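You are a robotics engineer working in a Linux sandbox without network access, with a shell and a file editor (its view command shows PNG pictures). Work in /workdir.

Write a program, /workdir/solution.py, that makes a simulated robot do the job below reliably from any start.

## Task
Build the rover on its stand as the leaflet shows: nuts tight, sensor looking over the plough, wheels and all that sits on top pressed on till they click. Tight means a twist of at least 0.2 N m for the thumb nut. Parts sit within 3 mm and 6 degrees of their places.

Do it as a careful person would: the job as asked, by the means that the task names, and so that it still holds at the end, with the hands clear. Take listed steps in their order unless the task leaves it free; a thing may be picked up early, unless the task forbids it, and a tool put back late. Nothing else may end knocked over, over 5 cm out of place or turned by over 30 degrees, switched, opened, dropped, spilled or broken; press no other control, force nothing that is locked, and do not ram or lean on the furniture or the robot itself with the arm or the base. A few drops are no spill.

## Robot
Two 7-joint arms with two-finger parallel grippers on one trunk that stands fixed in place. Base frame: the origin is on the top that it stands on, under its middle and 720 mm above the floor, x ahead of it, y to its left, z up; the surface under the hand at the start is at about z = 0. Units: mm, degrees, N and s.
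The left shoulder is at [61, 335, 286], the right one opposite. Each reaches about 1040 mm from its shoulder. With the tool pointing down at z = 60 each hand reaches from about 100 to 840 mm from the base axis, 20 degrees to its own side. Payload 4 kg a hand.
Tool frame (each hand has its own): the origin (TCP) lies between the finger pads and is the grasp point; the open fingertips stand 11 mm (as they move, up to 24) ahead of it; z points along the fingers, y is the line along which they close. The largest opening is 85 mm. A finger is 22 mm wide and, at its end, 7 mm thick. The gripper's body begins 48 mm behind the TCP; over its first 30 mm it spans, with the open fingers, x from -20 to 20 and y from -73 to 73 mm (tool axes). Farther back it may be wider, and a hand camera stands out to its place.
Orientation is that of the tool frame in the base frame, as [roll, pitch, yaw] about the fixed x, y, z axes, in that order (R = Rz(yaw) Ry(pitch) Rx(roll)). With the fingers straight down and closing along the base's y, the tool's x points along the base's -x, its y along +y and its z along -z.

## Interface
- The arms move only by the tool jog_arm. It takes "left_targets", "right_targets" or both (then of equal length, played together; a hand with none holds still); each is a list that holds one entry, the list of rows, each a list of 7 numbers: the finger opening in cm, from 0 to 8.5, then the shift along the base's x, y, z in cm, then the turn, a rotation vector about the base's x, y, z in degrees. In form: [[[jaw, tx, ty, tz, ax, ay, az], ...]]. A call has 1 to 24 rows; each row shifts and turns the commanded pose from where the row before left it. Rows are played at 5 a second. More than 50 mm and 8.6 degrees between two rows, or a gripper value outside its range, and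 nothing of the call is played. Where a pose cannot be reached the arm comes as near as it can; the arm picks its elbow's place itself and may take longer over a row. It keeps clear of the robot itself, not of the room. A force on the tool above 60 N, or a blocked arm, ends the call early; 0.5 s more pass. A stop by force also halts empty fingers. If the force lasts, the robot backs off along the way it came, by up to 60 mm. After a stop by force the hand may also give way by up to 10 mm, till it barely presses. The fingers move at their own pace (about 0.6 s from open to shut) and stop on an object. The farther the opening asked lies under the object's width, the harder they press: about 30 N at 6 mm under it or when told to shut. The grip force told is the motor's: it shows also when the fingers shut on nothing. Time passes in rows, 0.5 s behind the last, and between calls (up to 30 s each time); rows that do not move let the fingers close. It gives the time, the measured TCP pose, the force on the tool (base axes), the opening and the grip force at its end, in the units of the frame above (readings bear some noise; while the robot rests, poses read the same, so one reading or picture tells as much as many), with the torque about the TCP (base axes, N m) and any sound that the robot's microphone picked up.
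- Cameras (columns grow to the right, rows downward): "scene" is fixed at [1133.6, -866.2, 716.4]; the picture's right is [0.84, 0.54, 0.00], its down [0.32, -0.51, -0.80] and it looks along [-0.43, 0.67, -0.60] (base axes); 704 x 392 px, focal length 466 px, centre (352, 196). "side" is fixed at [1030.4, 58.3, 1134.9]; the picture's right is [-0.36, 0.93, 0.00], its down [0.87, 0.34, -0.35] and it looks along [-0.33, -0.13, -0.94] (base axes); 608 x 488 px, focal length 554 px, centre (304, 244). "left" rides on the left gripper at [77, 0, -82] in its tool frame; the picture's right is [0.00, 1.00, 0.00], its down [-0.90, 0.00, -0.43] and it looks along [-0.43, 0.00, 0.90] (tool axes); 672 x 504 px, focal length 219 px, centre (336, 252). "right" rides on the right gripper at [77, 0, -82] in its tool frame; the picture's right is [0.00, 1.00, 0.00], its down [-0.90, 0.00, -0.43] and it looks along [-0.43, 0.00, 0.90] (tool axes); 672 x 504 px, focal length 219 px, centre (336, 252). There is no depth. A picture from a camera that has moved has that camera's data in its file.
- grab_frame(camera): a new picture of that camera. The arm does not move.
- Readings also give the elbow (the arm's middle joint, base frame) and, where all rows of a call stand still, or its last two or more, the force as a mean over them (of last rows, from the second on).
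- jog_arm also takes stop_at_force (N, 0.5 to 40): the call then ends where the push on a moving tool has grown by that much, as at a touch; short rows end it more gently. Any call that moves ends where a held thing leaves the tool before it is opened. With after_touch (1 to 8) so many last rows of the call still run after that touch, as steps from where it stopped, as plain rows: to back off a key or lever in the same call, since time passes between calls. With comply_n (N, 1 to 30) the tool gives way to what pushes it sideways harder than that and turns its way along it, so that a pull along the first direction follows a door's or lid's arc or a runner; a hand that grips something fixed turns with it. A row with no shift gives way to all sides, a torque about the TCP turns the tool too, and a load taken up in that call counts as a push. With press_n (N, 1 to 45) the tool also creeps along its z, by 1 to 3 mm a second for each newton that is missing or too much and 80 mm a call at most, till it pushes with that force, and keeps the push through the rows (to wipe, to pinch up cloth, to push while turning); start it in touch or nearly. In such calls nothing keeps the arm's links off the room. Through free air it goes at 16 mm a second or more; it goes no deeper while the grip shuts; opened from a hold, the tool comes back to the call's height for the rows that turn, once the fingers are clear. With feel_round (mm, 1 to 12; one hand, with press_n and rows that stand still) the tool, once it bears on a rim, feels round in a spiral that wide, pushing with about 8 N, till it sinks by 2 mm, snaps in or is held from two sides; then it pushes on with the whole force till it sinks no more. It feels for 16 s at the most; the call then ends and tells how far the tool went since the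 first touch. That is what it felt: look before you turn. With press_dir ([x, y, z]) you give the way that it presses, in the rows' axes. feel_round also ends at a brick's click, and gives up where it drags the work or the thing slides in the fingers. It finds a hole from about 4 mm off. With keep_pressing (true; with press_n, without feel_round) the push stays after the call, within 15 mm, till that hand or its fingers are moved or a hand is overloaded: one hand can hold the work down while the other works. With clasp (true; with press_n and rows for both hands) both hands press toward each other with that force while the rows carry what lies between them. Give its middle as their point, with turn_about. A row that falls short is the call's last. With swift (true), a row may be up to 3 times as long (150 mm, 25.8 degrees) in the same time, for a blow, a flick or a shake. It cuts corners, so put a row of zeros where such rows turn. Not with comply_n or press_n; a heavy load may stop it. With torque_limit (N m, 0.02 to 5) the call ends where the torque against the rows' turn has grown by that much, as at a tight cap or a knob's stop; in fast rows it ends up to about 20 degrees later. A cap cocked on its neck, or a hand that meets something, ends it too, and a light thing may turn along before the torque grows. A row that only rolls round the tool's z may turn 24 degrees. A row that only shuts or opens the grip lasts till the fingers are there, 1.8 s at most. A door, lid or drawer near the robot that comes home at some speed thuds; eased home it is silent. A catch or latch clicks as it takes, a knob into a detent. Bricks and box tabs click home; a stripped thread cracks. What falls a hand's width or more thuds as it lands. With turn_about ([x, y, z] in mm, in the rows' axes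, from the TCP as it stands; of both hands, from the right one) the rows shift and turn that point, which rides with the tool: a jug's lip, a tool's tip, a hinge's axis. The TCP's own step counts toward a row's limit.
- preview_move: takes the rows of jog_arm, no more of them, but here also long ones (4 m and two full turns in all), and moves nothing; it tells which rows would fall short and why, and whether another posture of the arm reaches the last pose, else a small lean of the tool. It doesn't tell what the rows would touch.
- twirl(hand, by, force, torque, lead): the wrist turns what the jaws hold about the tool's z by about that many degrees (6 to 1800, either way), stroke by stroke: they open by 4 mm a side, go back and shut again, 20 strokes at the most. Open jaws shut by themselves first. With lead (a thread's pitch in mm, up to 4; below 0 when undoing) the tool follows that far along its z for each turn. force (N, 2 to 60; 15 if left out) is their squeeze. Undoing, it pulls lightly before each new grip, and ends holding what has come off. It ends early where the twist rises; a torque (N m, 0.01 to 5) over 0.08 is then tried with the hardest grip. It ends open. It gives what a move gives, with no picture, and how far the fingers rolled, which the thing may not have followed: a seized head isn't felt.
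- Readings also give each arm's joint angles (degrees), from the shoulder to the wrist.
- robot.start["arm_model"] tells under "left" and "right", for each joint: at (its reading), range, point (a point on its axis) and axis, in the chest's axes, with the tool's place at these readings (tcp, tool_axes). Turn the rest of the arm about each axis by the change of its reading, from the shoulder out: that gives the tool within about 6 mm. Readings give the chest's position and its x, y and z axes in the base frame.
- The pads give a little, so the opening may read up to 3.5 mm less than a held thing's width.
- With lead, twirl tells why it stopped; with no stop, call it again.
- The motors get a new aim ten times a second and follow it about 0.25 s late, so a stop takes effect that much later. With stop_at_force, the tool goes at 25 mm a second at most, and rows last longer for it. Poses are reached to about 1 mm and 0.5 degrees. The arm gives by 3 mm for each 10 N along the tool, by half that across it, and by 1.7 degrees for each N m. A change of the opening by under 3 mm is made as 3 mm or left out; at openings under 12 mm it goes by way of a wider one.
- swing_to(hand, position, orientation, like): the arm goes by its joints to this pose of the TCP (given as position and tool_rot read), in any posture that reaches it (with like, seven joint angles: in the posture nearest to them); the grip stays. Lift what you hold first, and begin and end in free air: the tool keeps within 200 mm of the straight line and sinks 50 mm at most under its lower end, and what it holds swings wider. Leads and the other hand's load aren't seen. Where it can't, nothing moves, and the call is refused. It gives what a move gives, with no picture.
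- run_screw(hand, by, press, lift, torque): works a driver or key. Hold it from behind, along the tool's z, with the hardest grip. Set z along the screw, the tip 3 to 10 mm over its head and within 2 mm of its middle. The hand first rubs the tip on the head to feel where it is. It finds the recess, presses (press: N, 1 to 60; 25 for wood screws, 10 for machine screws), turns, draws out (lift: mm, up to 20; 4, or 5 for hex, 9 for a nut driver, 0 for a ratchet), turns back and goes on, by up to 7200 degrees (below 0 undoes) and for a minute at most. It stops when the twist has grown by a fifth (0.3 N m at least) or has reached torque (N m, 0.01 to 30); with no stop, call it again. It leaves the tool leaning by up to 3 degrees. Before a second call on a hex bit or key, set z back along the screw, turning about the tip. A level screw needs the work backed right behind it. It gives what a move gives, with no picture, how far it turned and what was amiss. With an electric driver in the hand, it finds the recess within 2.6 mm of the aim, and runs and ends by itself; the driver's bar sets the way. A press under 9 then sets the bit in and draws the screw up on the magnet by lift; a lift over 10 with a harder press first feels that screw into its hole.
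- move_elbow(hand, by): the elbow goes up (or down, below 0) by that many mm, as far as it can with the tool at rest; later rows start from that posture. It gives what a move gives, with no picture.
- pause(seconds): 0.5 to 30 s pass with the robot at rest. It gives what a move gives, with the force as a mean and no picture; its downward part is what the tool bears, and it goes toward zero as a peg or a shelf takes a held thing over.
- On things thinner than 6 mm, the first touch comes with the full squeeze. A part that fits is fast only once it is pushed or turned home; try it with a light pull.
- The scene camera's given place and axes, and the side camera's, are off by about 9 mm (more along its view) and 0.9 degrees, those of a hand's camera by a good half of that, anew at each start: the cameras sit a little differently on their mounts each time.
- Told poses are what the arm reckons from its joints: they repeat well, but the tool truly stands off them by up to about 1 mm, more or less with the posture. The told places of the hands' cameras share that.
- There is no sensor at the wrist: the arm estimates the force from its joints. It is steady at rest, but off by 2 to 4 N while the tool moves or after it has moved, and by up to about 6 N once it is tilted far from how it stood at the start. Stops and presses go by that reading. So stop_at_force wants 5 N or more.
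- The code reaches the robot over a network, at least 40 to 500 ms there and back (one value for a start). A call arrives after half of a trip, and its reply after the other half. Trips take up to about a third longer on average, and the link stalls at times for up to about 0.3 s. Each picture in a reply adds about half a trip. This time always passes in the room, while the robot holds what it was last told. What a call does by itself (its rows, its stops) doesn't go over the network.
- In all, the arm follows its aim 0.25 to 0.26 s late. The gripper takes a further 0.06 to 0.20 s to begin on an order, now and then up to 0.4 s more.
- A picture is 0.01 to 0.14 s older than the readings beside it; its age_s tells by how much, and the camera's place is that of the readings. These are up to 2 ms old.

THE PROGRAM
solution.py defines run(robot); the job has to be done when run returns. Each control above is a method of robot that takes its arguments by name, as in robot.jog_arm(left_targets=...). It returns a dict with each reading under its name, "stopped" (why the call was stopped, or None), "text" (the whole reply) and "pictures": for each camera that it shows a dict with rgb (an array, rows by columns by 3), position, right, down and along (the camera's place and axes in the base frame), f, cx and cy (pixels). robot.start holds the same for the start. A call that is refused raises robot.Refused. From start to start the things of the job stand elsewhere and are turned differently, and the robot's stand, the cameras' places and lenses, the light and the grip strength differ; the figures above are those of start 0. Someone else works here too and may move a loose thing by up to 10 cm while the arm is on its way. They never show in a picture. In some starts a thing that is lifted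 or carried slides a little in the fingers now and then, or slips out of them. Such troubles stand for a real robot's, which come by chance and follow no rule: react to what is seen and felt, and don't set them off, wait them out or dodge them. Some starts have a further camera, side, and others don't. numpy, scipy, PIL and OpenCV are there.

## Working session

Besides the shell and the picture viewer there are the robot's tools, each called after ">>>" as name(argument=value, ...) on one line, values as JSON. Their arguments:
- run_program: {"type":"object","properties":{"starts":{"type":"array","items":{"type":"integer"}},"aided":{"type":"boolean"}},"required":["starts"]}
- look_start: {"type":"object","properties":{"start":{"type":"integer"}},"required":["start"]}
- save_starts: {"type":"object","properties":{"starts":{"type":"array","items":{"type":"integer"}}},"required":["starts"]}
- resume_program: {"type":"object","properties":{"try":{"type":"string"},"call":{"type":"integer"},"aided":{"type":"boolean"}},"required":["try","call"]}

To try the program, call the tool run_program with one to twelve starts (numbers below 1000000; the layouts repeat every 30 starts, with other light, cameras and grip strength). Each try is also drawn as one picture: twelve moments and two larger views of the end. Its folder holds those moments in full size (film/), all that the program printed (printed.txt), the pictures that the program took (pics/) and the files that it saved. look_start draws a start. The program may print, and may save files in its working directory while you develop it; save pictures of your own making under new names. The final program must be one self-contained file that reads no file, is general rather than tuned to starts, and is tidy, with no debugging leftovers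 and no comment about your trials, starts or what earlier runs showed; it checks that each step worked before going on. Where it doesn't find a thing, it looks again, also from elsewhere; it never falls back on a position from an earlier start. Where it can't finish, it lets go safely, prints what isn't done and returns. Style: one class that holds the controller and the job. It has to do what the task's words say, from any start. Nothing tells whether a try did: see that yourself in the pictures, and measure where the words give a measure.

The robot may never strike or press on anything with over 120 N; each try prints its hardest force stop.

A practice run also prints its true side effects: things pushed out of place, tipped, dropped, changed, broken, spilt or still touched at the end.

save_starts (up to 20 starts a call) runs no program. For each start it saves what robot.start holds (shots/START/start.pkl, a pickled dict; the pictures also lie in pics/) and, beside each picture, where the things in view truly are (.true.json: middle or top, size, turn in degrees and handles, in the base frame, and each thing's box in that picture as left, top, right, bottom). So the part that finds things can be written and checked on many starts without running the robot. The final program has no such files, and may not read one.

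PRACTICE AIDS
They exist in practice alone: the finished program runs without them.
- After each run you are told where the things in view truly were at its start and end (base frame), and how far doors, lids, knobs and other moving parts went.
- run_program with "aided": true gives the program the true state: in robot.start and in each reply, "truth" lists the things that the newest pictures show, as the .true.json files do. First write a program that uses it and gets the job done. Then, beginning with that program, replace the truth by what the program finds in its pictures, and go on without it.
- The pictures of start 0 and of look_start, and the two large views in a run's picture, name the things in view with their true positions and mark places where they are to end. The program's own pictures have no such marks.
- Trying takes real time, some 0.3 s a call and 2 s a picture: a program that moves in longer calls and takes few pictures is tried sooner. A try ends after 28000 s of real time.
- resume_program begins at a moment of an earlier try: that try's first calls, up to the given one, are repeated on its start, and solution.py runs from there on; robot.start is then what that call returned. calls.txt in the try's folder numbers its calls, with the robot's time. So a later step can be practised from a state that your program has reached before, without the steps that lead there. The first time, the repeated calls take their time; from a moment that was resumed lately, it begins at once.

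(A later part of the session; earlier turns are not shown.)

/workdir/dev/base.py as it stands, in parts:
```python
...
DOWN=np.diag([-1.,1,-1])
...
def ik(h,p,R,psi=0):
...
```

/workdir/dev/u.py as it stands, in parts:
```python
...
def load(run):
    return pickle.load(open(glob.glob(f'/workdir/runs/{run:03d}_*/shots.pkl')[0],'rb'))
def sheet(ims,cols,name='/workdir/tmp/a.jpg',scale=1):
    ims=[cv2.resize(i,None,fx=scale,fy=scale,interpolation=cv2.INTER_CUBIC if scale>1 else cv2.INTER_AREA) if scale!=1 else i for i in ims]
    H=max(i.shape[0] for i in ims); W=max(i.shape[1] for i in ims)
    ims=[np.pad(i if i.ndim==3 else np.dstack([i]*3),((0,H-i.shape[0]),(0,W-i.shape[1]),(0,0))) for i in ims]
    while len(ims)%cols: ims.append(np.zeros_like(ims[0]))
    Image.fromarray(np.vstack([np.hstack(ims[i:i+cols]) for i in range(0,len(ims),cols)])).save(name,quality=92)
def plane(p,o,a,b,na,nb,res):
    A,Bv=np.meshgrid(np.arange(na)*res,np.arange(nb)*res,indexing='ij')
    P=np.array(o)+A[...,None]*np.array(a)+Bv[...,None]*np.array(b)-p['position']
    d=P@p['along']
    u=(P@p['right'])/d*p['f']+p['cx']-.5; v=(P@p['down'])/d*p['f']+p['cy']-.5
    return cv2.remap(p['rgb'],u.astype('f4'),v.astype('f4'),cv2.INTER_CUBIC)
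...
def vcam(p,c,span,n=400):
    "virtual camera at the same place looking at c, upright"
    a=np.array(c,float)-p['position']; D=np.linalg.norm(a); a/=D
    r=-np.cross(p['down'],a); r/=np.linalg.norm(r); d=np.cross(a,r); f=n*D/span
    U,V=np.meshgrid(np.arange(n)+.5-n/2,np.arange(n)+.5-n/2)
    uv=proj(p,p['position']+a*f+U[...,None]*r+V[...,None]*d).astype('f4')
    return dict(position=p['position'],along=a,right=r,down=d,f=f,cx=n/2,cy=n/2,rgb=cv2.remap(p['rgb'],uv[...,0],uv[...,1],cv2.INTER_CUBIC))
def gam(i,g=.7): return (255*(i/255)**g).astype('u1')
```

View /workdir/tmp/a.jpg

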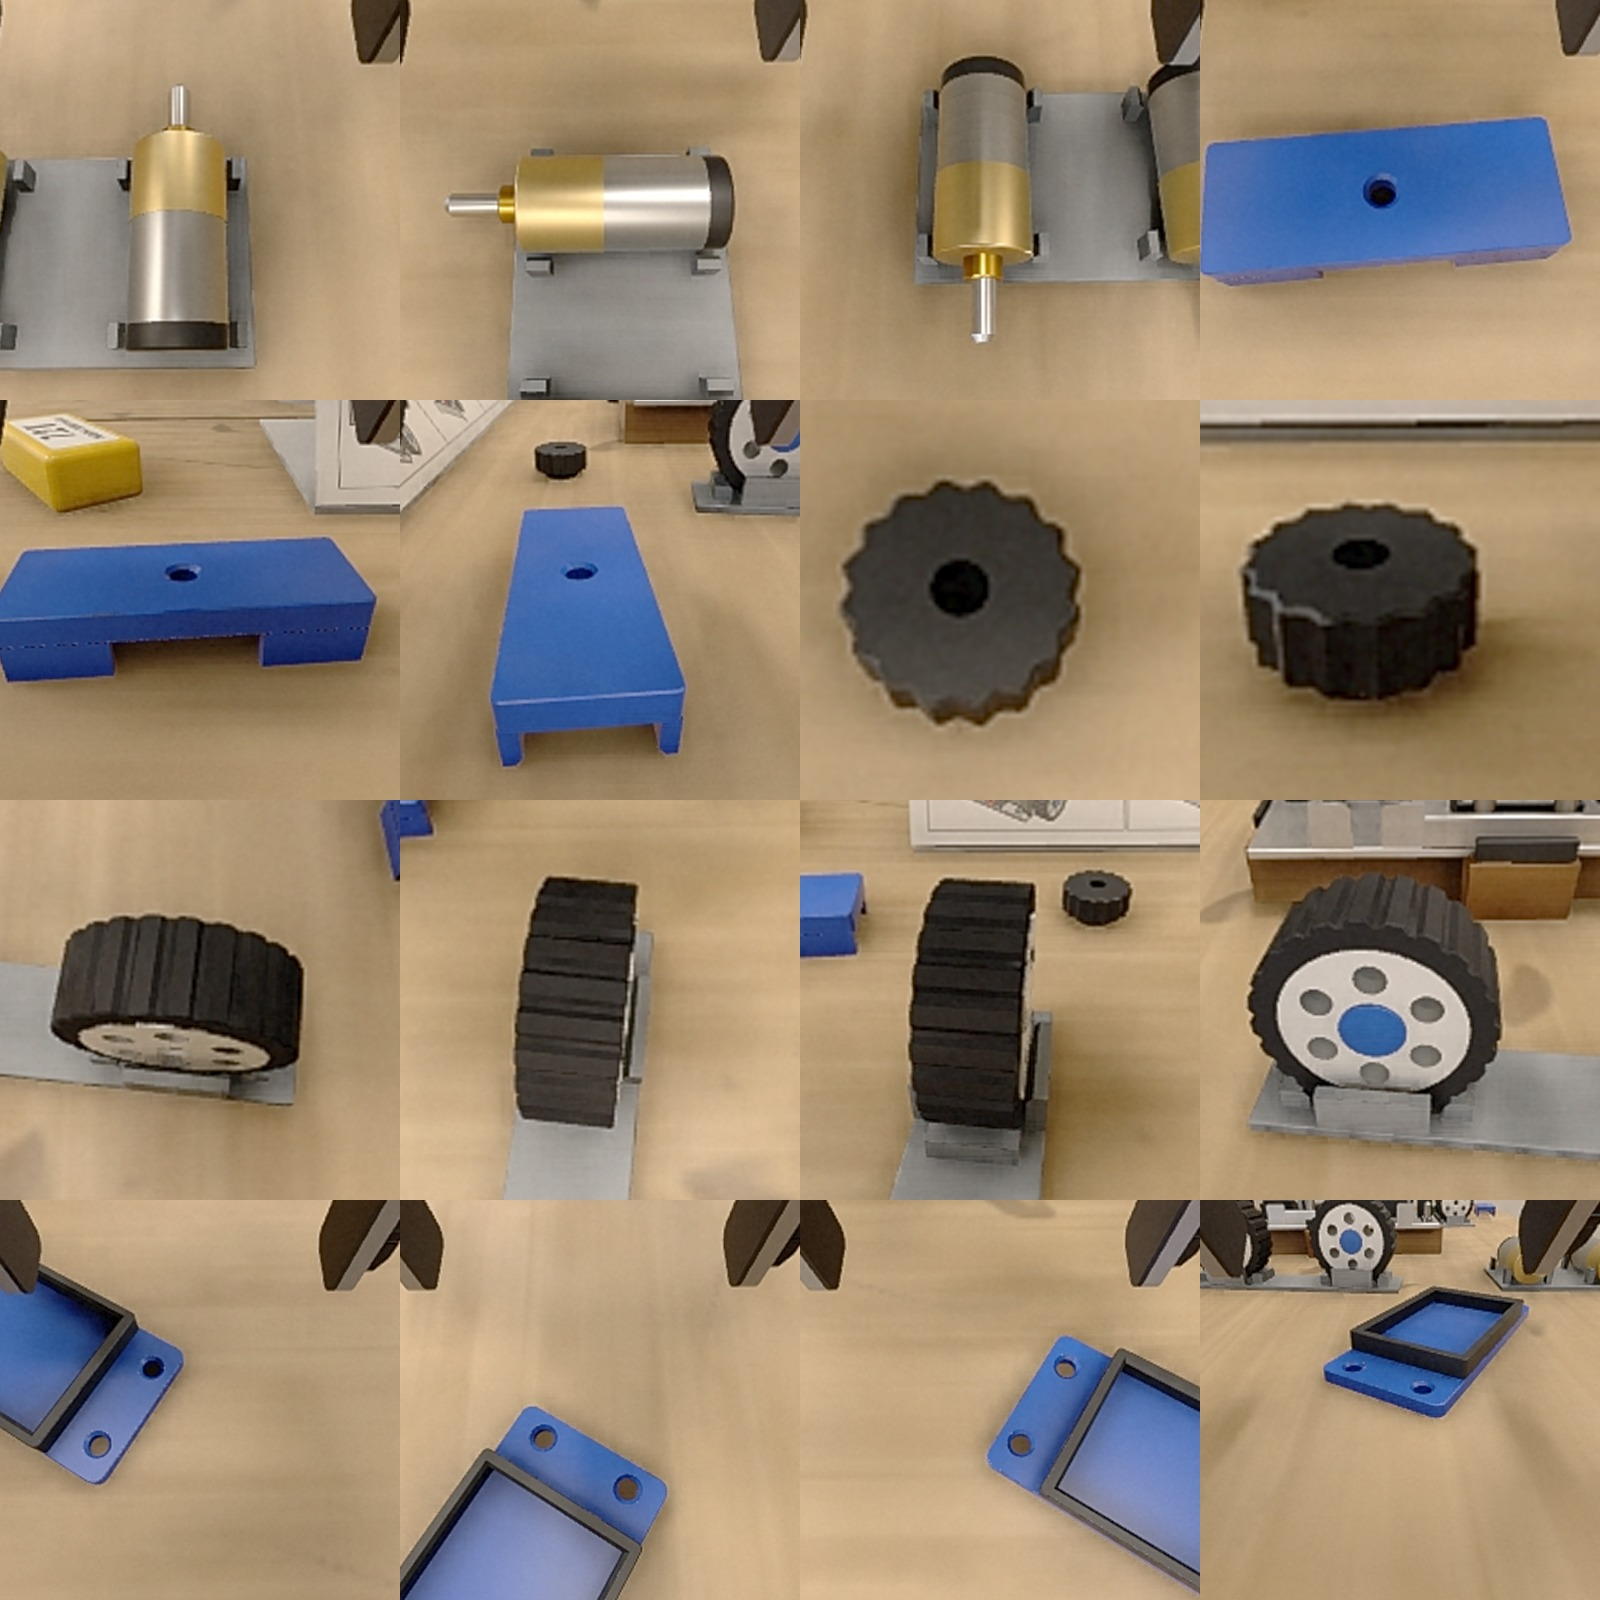

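>>> run_program(starts=[27], aided=true)

```text
start 27: the program ran to its end; ended at 291 s after 188 calls; force stops 0; side effects: none; picture: runs/007_start27/film.png
truly, at the start (base frame, mm): drive motor middle [813.0, -368.0, 16.0], turned -90.0 degrees; drive motor middle [753.0, -368.0, 16.0], turned -90.0 degrees; motor clamp middle [454.0, -456.0, 9.0], turned -86.0 degrees; drive motor middle [618.0, 85.0, 16.0], turned -97.0 degrees; drive motor middle [559.0, 92.0, 16.0], turned -97.0 degrees; motor clamp middle [833.0, 149.0, 9.0], turned 84.0 degrees; rover battery middle [325.0, -520.0, 13.0], turned -145.0 degrees; thumb nut middle [477.0, -75.0, 8.0], turned 62.0 degrees; thumb nut middle [439.0, -317.0, 8.0], turned -81.0 degrees; rover wheel middle [629.0, -372.0, 33.0], turned 83.0 degrees; rover wheel middle [747.0, -22.0, 33.0], turned 98.0 degrees; rover wheel middle [536.0, -361.0, 33.0], turned 83.0 degrees; rover wheel middle [654.0, -35.0, 33.0], turned 98.0 degrees; deck middle [655.0, -539.0, 8.0], turned -122.0 degrees; controller middle [749.0, 65.0, 12.0], turned 165.0 degrees; plough middle [459.0, 190.0, 14.0], turned -71.0 degrees
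truly, at the end (base frame, mm): drive motor middle [813.0, -368.0, 16.0], turned -90.0 degrees; drive motor middle [753.0, -368.0, 16.0], turned -90.0 degrees; motor clamp middle [454.0, -456.0, 9.0], turned -86.0 degrees; drive motor middle [618.0, 85.0, 16.0], turned -97.0 degrees; drive motor middle [559.0, 92.0, 16.0], turned -97.0 degrees; motor clamp middle [833.0, 149.0, 9.0], turned 84.0 degrees; rover battery middle [325.0, -520.0, 13.0], turned -145.0 degrees; thumb nut middle [477.0, -75.0, 8.0], turned 62.0 degrees; thumb nut middle [439.0, -317.0, 8.0], turned -81.0 degrees; rover wheel middle [629.0, -372.0, 33.0], turned 83.0 degrees; rover wheel middle [747.0, -22.0, 33.0], turned 98.0 degrees; rover wheel middle [536.0, -361.0, 33.0], turned 83.0 degrees; rover wheel middle [654.0, -35.0, 33.0], turned 98.0 degrees; deck middle [655.0, -539.0, 8.0], turned -122.0 degrees; controller middle [749.0, 65.0, 12.0], turned 165.0 degrees; plough middle [459.0, 190.0, 14.0], turned -71.0 degrees
skip mast 180 30
skip controller 0 0
skip controller 90 0
skip controller 180 0
skip controller 270 0
motor left t 199.4 p [564.6, 85.2, 140.2] r [-177.4, 40.8, -178.0] F [-0.3, -2.5, -1.1] T [0.45, -0.36, 0.43] w 85.3 g 0.0 q [84.5, 86.8, 108.1, 118.7, -103.5, 71.8, -143.9] stop stopped in row 3 (left hand): the arm was blocked (forearm on something outside); the commanded pose is now the measured one ['the left forearm leant on something, up to 86 N', 'hardest press of base, trunk or arm so far: 83 N', 'stops so far: 1', 'stopped in row 3 (left hand): the arm was blocked (forearm on something outside); the commanded pose is now the measured one']
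173.7815399169922 291.2
```

```bash
cd /workdir/dev; python3 -c "
from u import *
S=load(7)
for i,s in enumerate(S): print(i,s['tag'],s['position'].round(),s['state'][s['cam']+'_joint angles'][2],end='; ')
C=dict(sensor=((564,-48,15),70),plough=((459,190,14),190),mast=((600,215,55),150),controller=((749,65,12),110),battery=((325,-520,13),120))
ims=[vcam(s,*C[s['tag']],n=330)['rgb'] for s in S if s['tag'] in C]
sheet([gam(i) for i in ims],6)
"
```

```text
0 sensor [522. -48. 177.] -10.1; 1 sensor [565. -90. 177.] 47.0; 2 sensor [606. -48. 178.] 65.5; 3 sensor [564.  -6. 178.] 78.0; 4 sensor [564.  61. 134.] 65.7; 5 sensor [487.  30. 134.] 81.6; 6 sensor [455. -47. 134.] -42.1; 7 plough [418. 189. 152.] -58.0; 8 plough [459. 148. 152.] 0.0; 9 plough [501. 190. 152.] 60.4; 10 plough [459. 232. 153.] 87.1; 11 plough [459. 301.  85.] 64.0; 12 plough [459.  79.  85.] -22.9; 13 plough [355. 152.  84.] -42.8; 14 mast [556. 210. 243.] -75.5; 15 mast [598. 168. 243.] -12.1; 16 mast [640. 210. 242.] 58.2; 17 mast [599. 252. 242.] 83.3; 18 mast [599. 348. 134.] 66.5; 19 mast [597.  72. 131.] -34.5; 20 mast [460. 210. 132.] -70.4; 21 controller [748. 176.  92.] 44.9; 22 controller [637.  65.  93.] 78.2; 23 motor [454.  85. 152.] 108.1; 24 motor [559. 203.  84.] 63.7; 25 battery [ 303. -483.  142.] -21.4; 26 battery [ 361. -498.  142.] 25.0; 27 battery [ 346. -556.  141.] 74.4; 28 battery [ 429. -557.   84.] 52.1; 29 leaf [ 380. -329.  283.] 44.9; 30 leaf [ 379. -228.  282.] 40.0; 31 leaf [ 380. -132.  284.] 33.3; 32 leaf [380. -28. 282.] 30.6; 33 leaf [ 429. -329.  198.] 41.6; 34 leaf [ 430. -230.  197.] 37.4; 35 leaf [ 429. -129.  198.] 35.1; 36 leaf [429. -31. 197.] 31.5; 37 leaf [ 484. -329.  112.] 33.1; 38 leaf [ 485. -230.  114.] 31.0; 39 leaf [ 484. -129.  113.] 30.7; 40 leaf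 [484. -29. 113.] 30.7; 
```

View /workdir/tmp/a.jpg

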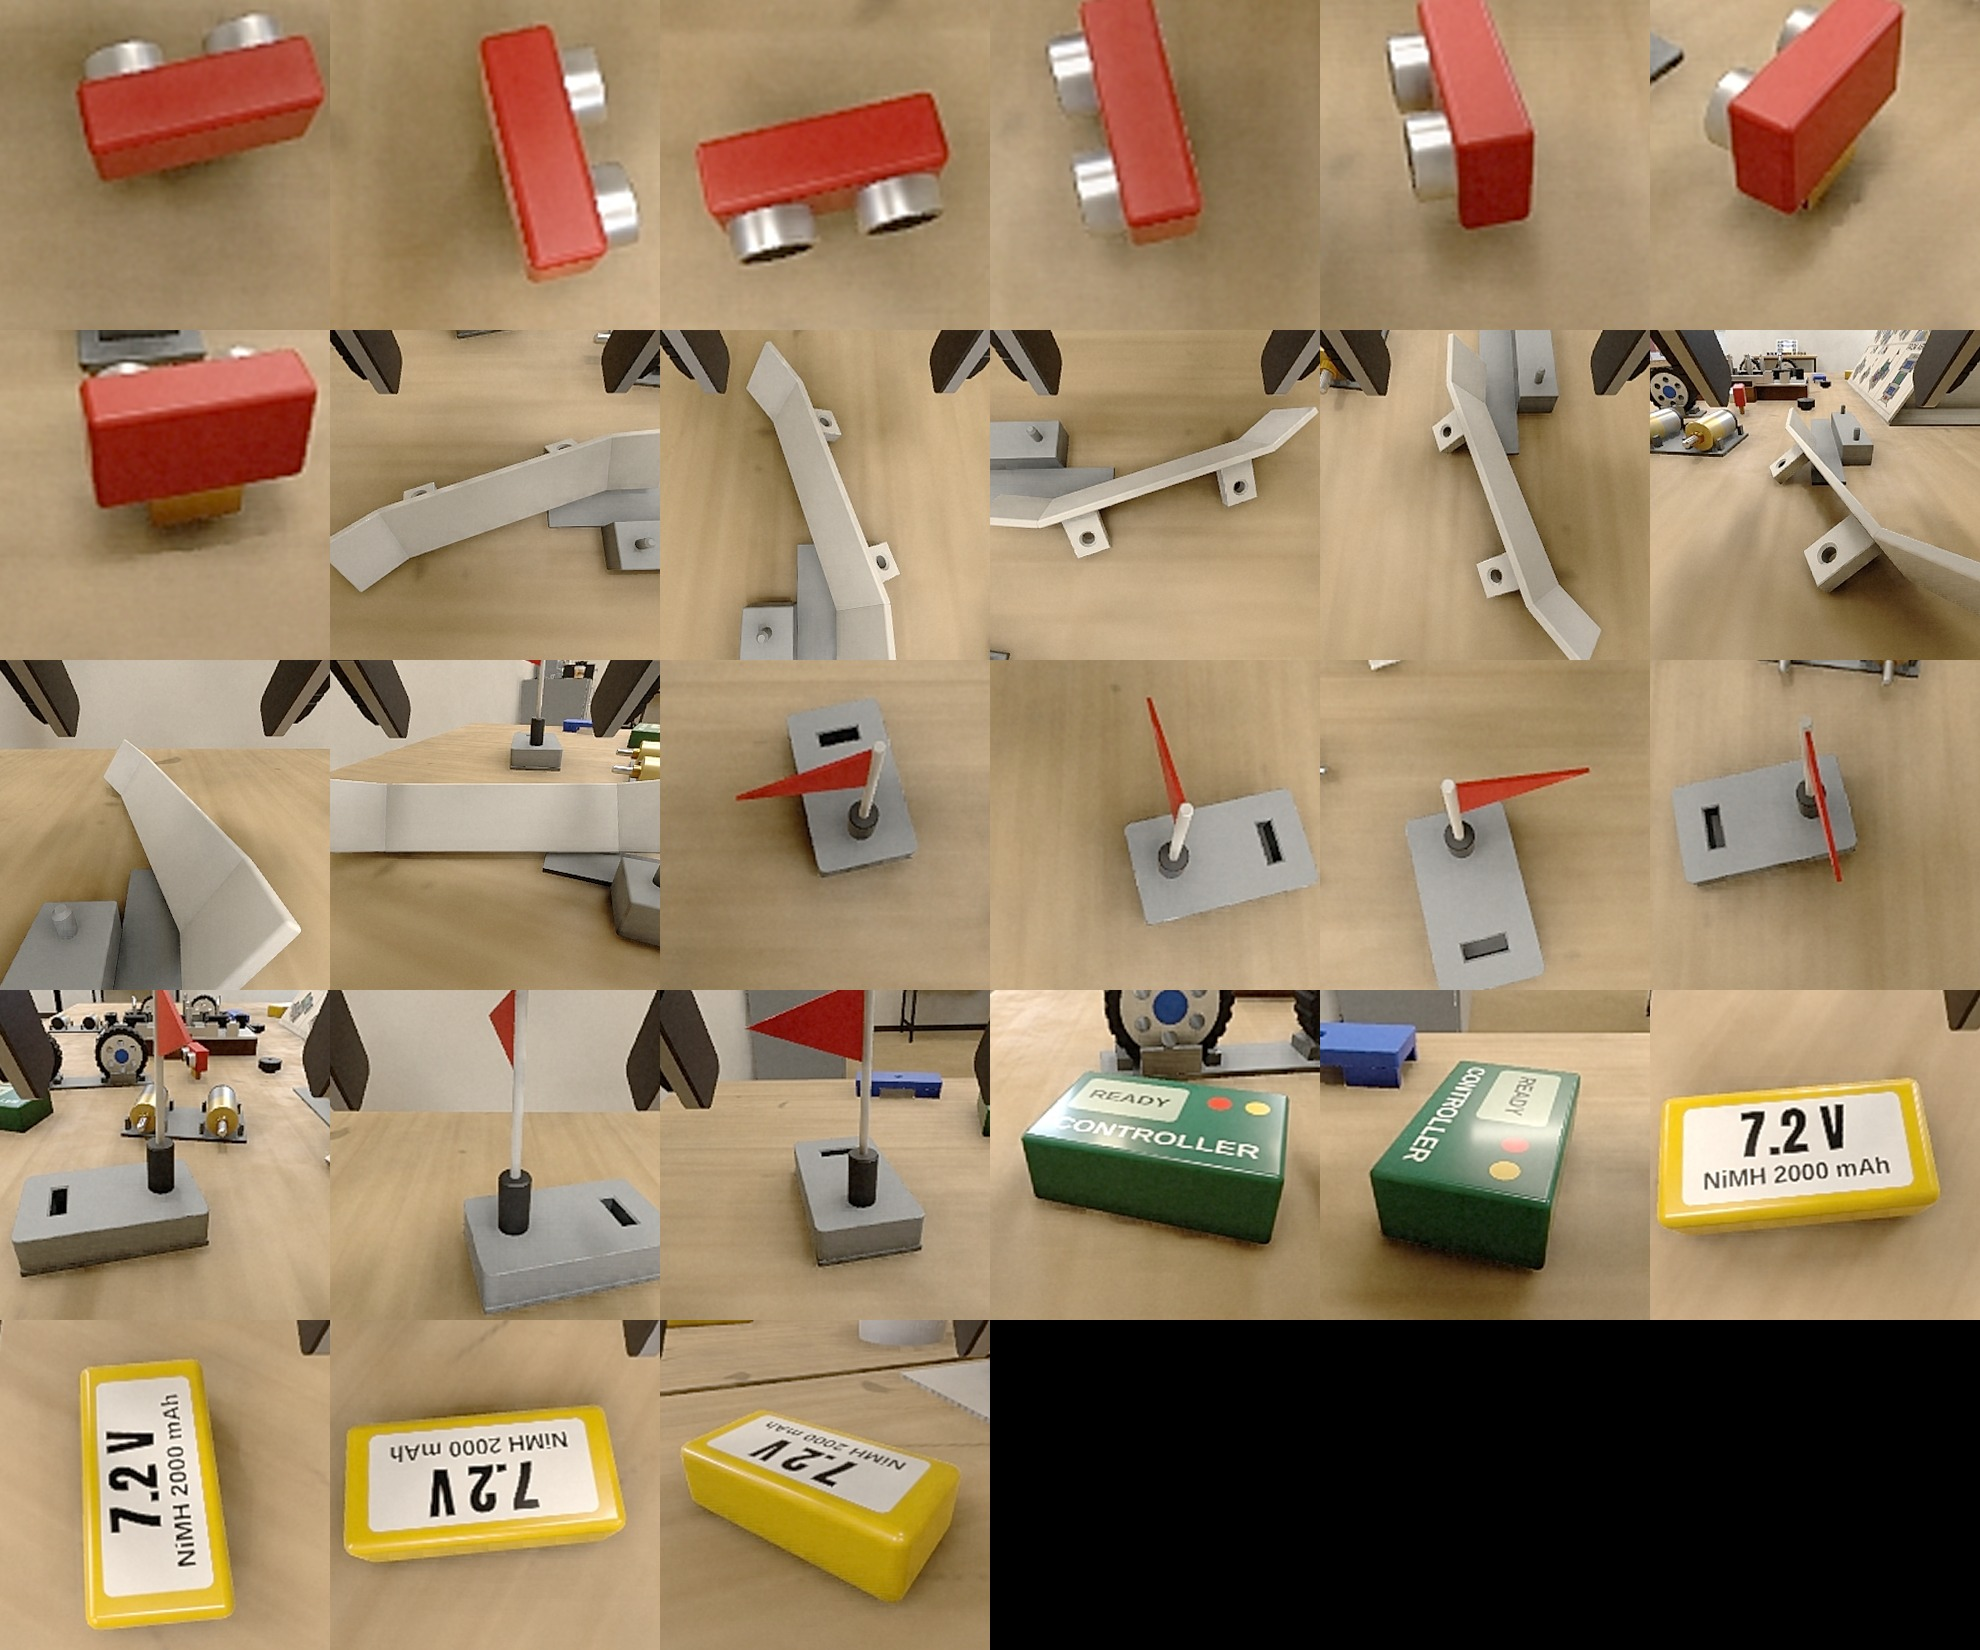

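```bash
cd /workdir/dev; cat > ba.py <<'E'
from u import *
from scipy.spatial.transform import Rotation as Rot
from scipy.optimize import least_squares
np.set_printoptions(precision=3,suppress=True,linewidth=200)
def axes(p): return np.stack([p['right'],p['down'],p['along']],1)
def calib(S,full=True):
    sift=cv2.SIFT_create(1500)
    mx=np.max([s['rgb'].max(2) for s in S],0)
    med=np.percentile([s['rgb'].max(2) for s in S],70,0)
    mask=cv2.erode((med>70).astype('u1'),np.ones((25,25)))
    F=[sift.detectAndCompute(cv2.cvtColor(s['rgb'],cv2.COLOR_RGB2GRAY),mask) for s in S]
    I,J,A,B=[],[],[],[]
    bf=cv2.BFMatcher()
    for i in range(len(S)):
        for j in range(i):
            if np.linalg.norm(S[i]['position']-S[j]['position'])>200: continue
            for m,n in bf.knnMatch(F[i][1],F[j][1],k=2):
                if m.distance<.65*n.distance:
                    I.append(i);J.append(j);A.append(F[i][0][m.queryIdx].pt);B.append(F[j][0][m.trainIdx].pt)
    I,J,A,B=map(np.array,(I,J,A,B)); A-=.25;B-=.25
    P=np.array([s['position'] for s in S]); M=np.array([axes(s) for s in S])
    def res(x):
        P2=P+M@x[:3]; M2=M@Rot.from_rotvec(x[3:6],degrees=True).as_matrix()
        f=219.4+(x[6] if len(x)>6 else 0); k=x[7] if len(x)>6 else 0
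        def ray(U,K):
            n=(U+.5-[336,252])/f; n=n*(1+k*(n**2).sum(1,keepdims=True))
            r=np.einsum('nij,nj->ni',M2[K],np.c_[n,np.ones(len(n))]); return r/np.linalg.norm(r,axis=1,keepdims=True)
        a,b=ray(A,I),ray(B,J); t=P2[J]-P2[I]; n=np.cross(t,a+b); n/=np.linalg.norm(n,axis=1,keepdims=True)
        return ((a-b)*n).sum(1)*219
    x=np.zeros(6)
    for sc in (10,3,1,.5): x=least_squares(res,x,loss='cauchy',f_scale=sc).x
    print(len(I),x,np.median(abs(res(x))))
    y=least_squares(res,np.r_[x,0,0],loss='cauchy',f_scale=.5).x
    print('  ',y,np.median(abs(res(y))))
    return x
def fix(p,x):
    M=axes(p); q=dict(p); q['position']=p['position']+M@x[:3]; M=M@Rot.from_rotvec(x[3:6],degrees=True).as_matrix()
    q['right'],q['down'],q['along']=M.T; q['raw']={k:p[k] for k in('position','right','down','along')}
    return q
if __name__=='__main__':
    calib(load(5))
    S=load(6)+load(7); X={}
    calib(load(6))
    for h in('left','right'): X[h]=calib([s for s in S if s['cam']==h])
    pickle.dump([fix(s,X[s['cam']]) for s in S],open('S27.pkl','wb'))
E
python3 ba.py
```

```text
3962 [ 1.566 -0.152 -0.539  0.224 -0.485 -0.125] 0.2825322498630564
   [ 1.557 -0.345  0.223  0.203 -0.487 -0.127 -0.466  0.001] 0.27601817728515754
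3718 [-4.832  1.208  4.701  0.489 -0.185  0.601] 17.486244995255674
   [-4.831  1.179  4.747  0.477 -0.188  0.606  0.093  0.001] 17.49342949986855
1284 [ 2.137 -3.207  4.925 -0.138  0.317 -0.002] 23.046736328904977
   [ 2.141 -2.872  5.06  -0.075  0.317 -0.007 -0.557 -0.001] 22.869227170700448
7922 [-4.831  1.224  4.718  0.498 -0.214  0.669] 2.0969566906644963
   [-4.831  1.229  4.668  0.494 -0.217  0.67   0.189  0.001] 2.0978173367672515
```

```bash
cd /workdir/dev; cat > leaf.py <<'E'
from u import *
from scipy.optimize import minimize
S=pickle.load(open('S27.pkl','rb')); L=[s for s in S if s['tag']=='leaf']
def pl(s,x,res,a0=-360,a1=10,b0=-410,b1=30):
    t=np.radians(x[1]); a=np.array([np.cos(t),0,-np.sin(t)]); b=np.array([x[2]/100,1,0])
    return plane(s,np.array([x[0],0,0])+a*a0+b*b0,a,b,int((a1-a0)/res),int((b1-b0)/res),res)
def c(x,sg=3):
    A,B=[cv2.GaussianBlur(pl(L[i],x,1,-150,-10,-330,-60).astype('f4'),(0,0),sg) for i in (5,6)]
    return (A-B).std()
x=min(([a,b,0] for a in range(350,400,5) for b in range(45,75,4)),key=c)
x=minimize(c,x,args=(1,),method='Nelder-Mead').x; print(x)
ims=np.array([pl(s,x,.26) for s in L]); out=np.zeros_like(ims[0]); H,W=out.shape[:2]
rs=[0,int(155/.26),int(258/.26),H]
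for r in range(3):
    for k in range(4): out[rs[r]:rs[r+1],k*W//4:(k+1)*W//4]=ims[r*4+k][rs[r]:rs[r+1],k*W//4:(k+1)*W//4]
sheet([out],1)
E
python3 leaf.py
```

```text
[ 6.43906893e+02 -3.69936557e+01  1.76011660e-03]
```

View /workdir/tmp/a.jpg

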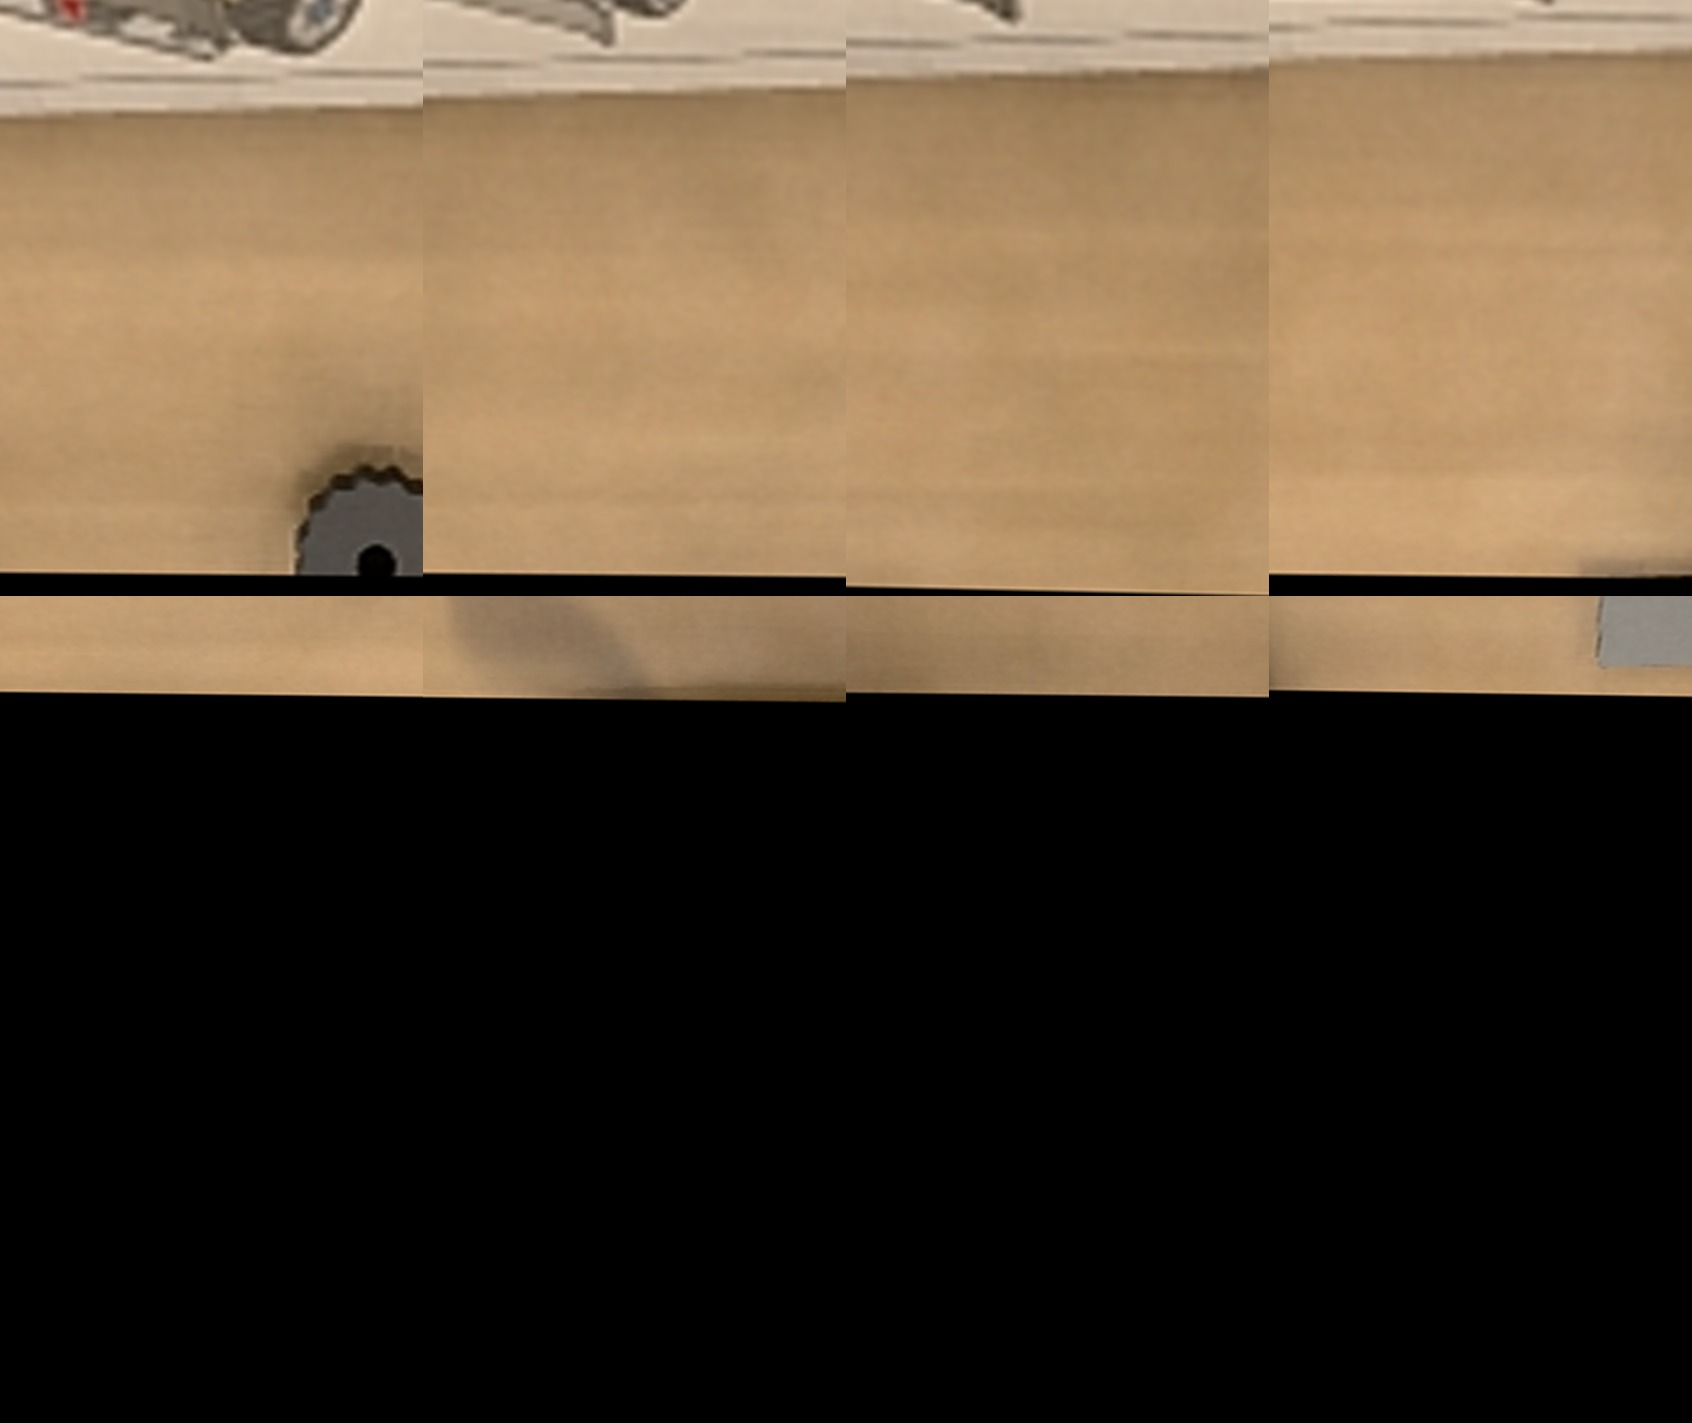

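```bash
cd /workdir/dev; cat >> u.py <<'E'
def ray(p,uv):
    uv=np.asarray(uv,float); r=p['along']+((uv[...,:1]+.5-p['cx'])*p['right']+(uv[...,1:]+.5-p['cy'])*p['down'])/p['f']
    return r/np.linalg.norm(r,axis=-1,keepdims=True)
def tri(*obs):
    A=np.zeros((3,3));b=np.zeros(3)
    for p,uv in obs:
        r=ray(p,uv); M=np.eye(3)-np.outer(r,r); A+=M; b+=M@p['position']
    X=np.linalg.solve(A,b)
    return X,max(np.linalg.norm(np.cross(ray(p,uv),X-p['position'])) for p,uv in obs)
E
cat > leaf.py <<'E'
from u import *
from scipy.optimize import least_squares
S=pickle.load(open('S27.pkl','rb')); L=[s for s in S if s['tag']=='leaf']
sift=cv2.SIFT_create(); F=[sift.detectAndCompute(s['rgb'][:280],None) for s in L]; P=[]
for i in (0,1,2,4,5,6):
    for m,n in cv2.BFMatcher().knnMatch(F[i][1],F[i+1][1],k=2):
        if m.distance<.6*n.distance:
            X,e=tri((L[i],F[i][0][m.queryIdx].pt),(L[i+1],F[i+1][0][m.trainIdx].pt))
            if e<.5 and X[2]>15: P.append(X)
P=np.array(P)
x=least_squares(lambda x:P[:,0]-x[0]+P[:,2]/np.tan(np.radians(x[1]))-x[2]/100*P[:,1],[370,60,0],loss='cauchy').x; print(x)
def pl(s,x,res,a0=-350,a1=10,b0=-410,b1=30):
    t=np.radians(x[1]); a=np.array([np.cos(t),0,-np.sin(t)]); b=np.array([x[2]/100,1,0])
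    return plane(s,np.array([x[0],0,0])+a*a0+b*b0,a,b,int((a1-a0)/res),int((b1-b0)/res),res)
ims=np.array([pl(s,x,.26) for s in L]); out=np.zeros_like(ims[0]); H,W=out.shape[:2]
rs=[0,int(200/.26),int(290/.26),H]
for r in range(3):
    for k in range(4): out[rs[r]:rs[r+1],k*W//4:(k+1)*W//4]=ims[r*4+k][rs[r]:rs[r+1],k*W//4:(k+1)*W//4]
sheet([out],1)
E
python3 leaf.py
```

```text
[374.22420071  60.03119633  -1.94576537]
```

View /workdir/tmp/a.jpg

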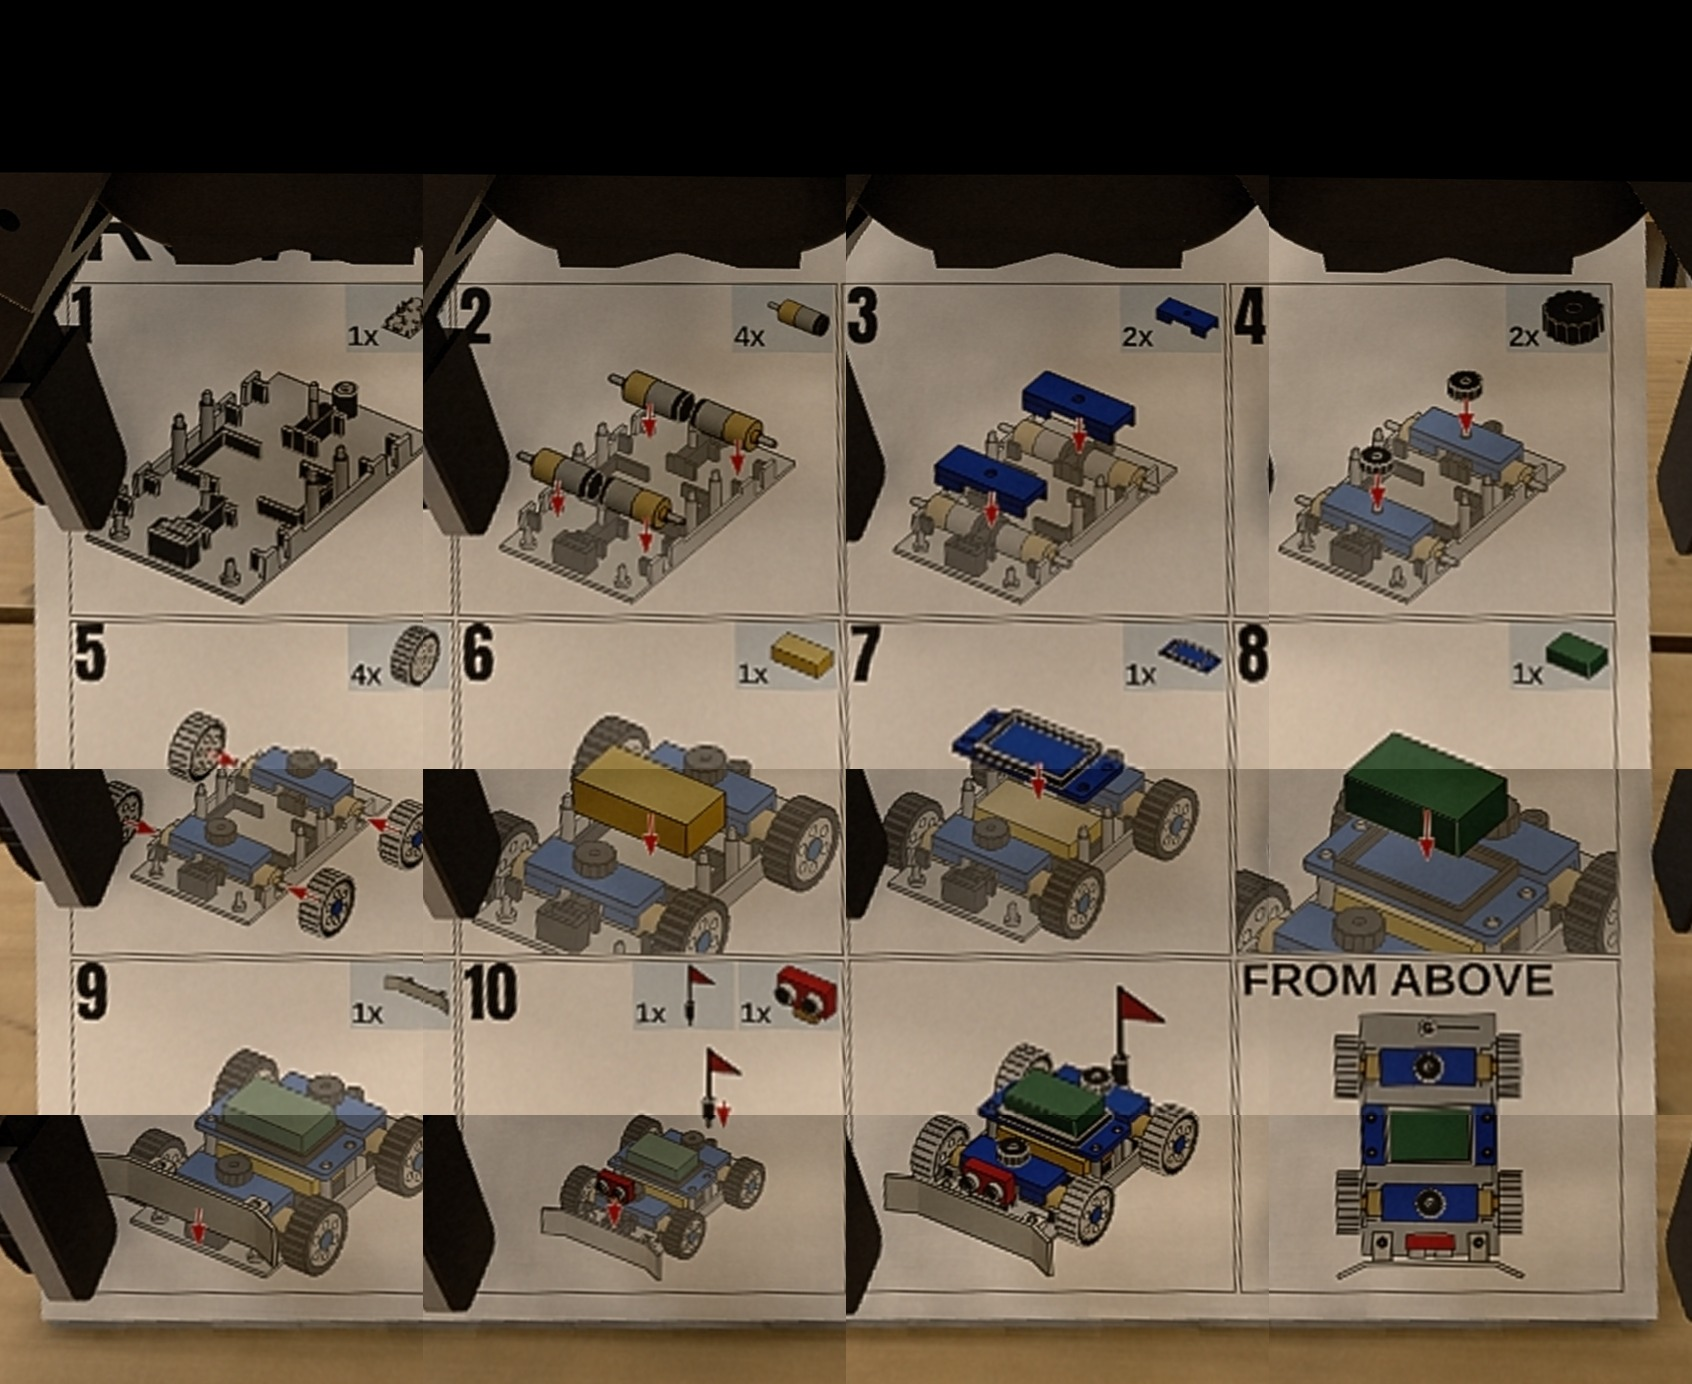

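```bash
cd /workdir
cd dev; cat >> u.py <<'E'
def ortho(p,o,a,b,ra,rb,res,tick=10):
    "rows along a, cols along b, with ticks"
    a=np.array(a,float);b=np.array(b,float)
    im=gam(plane(p,np.array(o)+a*ra[0]+b*rb[0],a,b,int((ra[1]-ra[0])/res),int((rb[1]-rb[0])/res),res)).copy()
    for i in range(int(np.ceil(ra[0]/tick))*tick,int(ra[1]),tick):
        r=int((i-ra[0])/res); cv2.putText(im,str(i),(0,r+4),0,.4,(255,255,0),1)
        for j in range(int(np.ceil(rb[0]/tick))*tick,int(rb[1]),tick):
            c=int((j-rb[0])/res); cv2.circle(im,(c,r),1,(255,0,0),-1); cv2.putText(im,str(j),(c-10,10),0,.4,(255,255,0),1)
    return im
E
python3 -c "
from u import *
np.set_printoptions(precision=1,suppress=True)
S=pickle.load(open('S27.pkl','rb'))
def f(i,x,y):
    x-= 938*(i==5); y-=704*(i==6)
    return S[i],(671-(60+(x+.5)/1.7-.5),503-(90+(y+.5)/1.7-.5))
C=np.array([578,-200,0])
for n,o in dict(rl=[(4,279,563),(5,1733,513)],rr=[(4,630,560),(6,110,1219),(5,1561,315)],studR=[(5,1516,281),(6,332,986),(4,455,368)],studF=[(5,1198,283),(6,648,985)],mast=[(4,454,502),(5,1598,339),(6,253,1043)],postRL=[(4,345,289),(5,1398,361),(6,455,952)],postFR=[(6,565,1064),(5,1341,251),(4,557,248)],postFRsh=[(6,563,1090),(5,1341,266)],pinL=[(5,1027,427),(6,669,1003),(4,401,213)],stopL=[(5,1263,511),(4,333,345)]).items():
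    X,e=tri(*[f(*a) for a in o]); print(n,X-C,round(e,1))
sheet([ortho(S[i],(578,-200,43),(1,0,0),(0,1,0),r,(-75,75),.17) for i,r in ((12,(-120,0)),(13,(-120,0)),(7,(0,120)),(8,(0,120)))],2)
"
```

```text
rl [-95.7  62.8  29.3] 0.2
rr [-96.1 -60.1  30.4] 0.4
studR [-48.3   0.8  75.9] 0.5
studF [75.8 -0.2 75.6] 0.8
mast [-84.4   1.4  50.3] 0.8
postRL [-2.2 52.9 73.9] 0.9
postFR [ 29.2 -52.1  73.6] 0.8
postFRsh [ 29.5 -52.3  65.3] 0.5
pinL [111.5  44.8  46.8] 0.2
stopL [20.7 70.  28.9] 15.2
```

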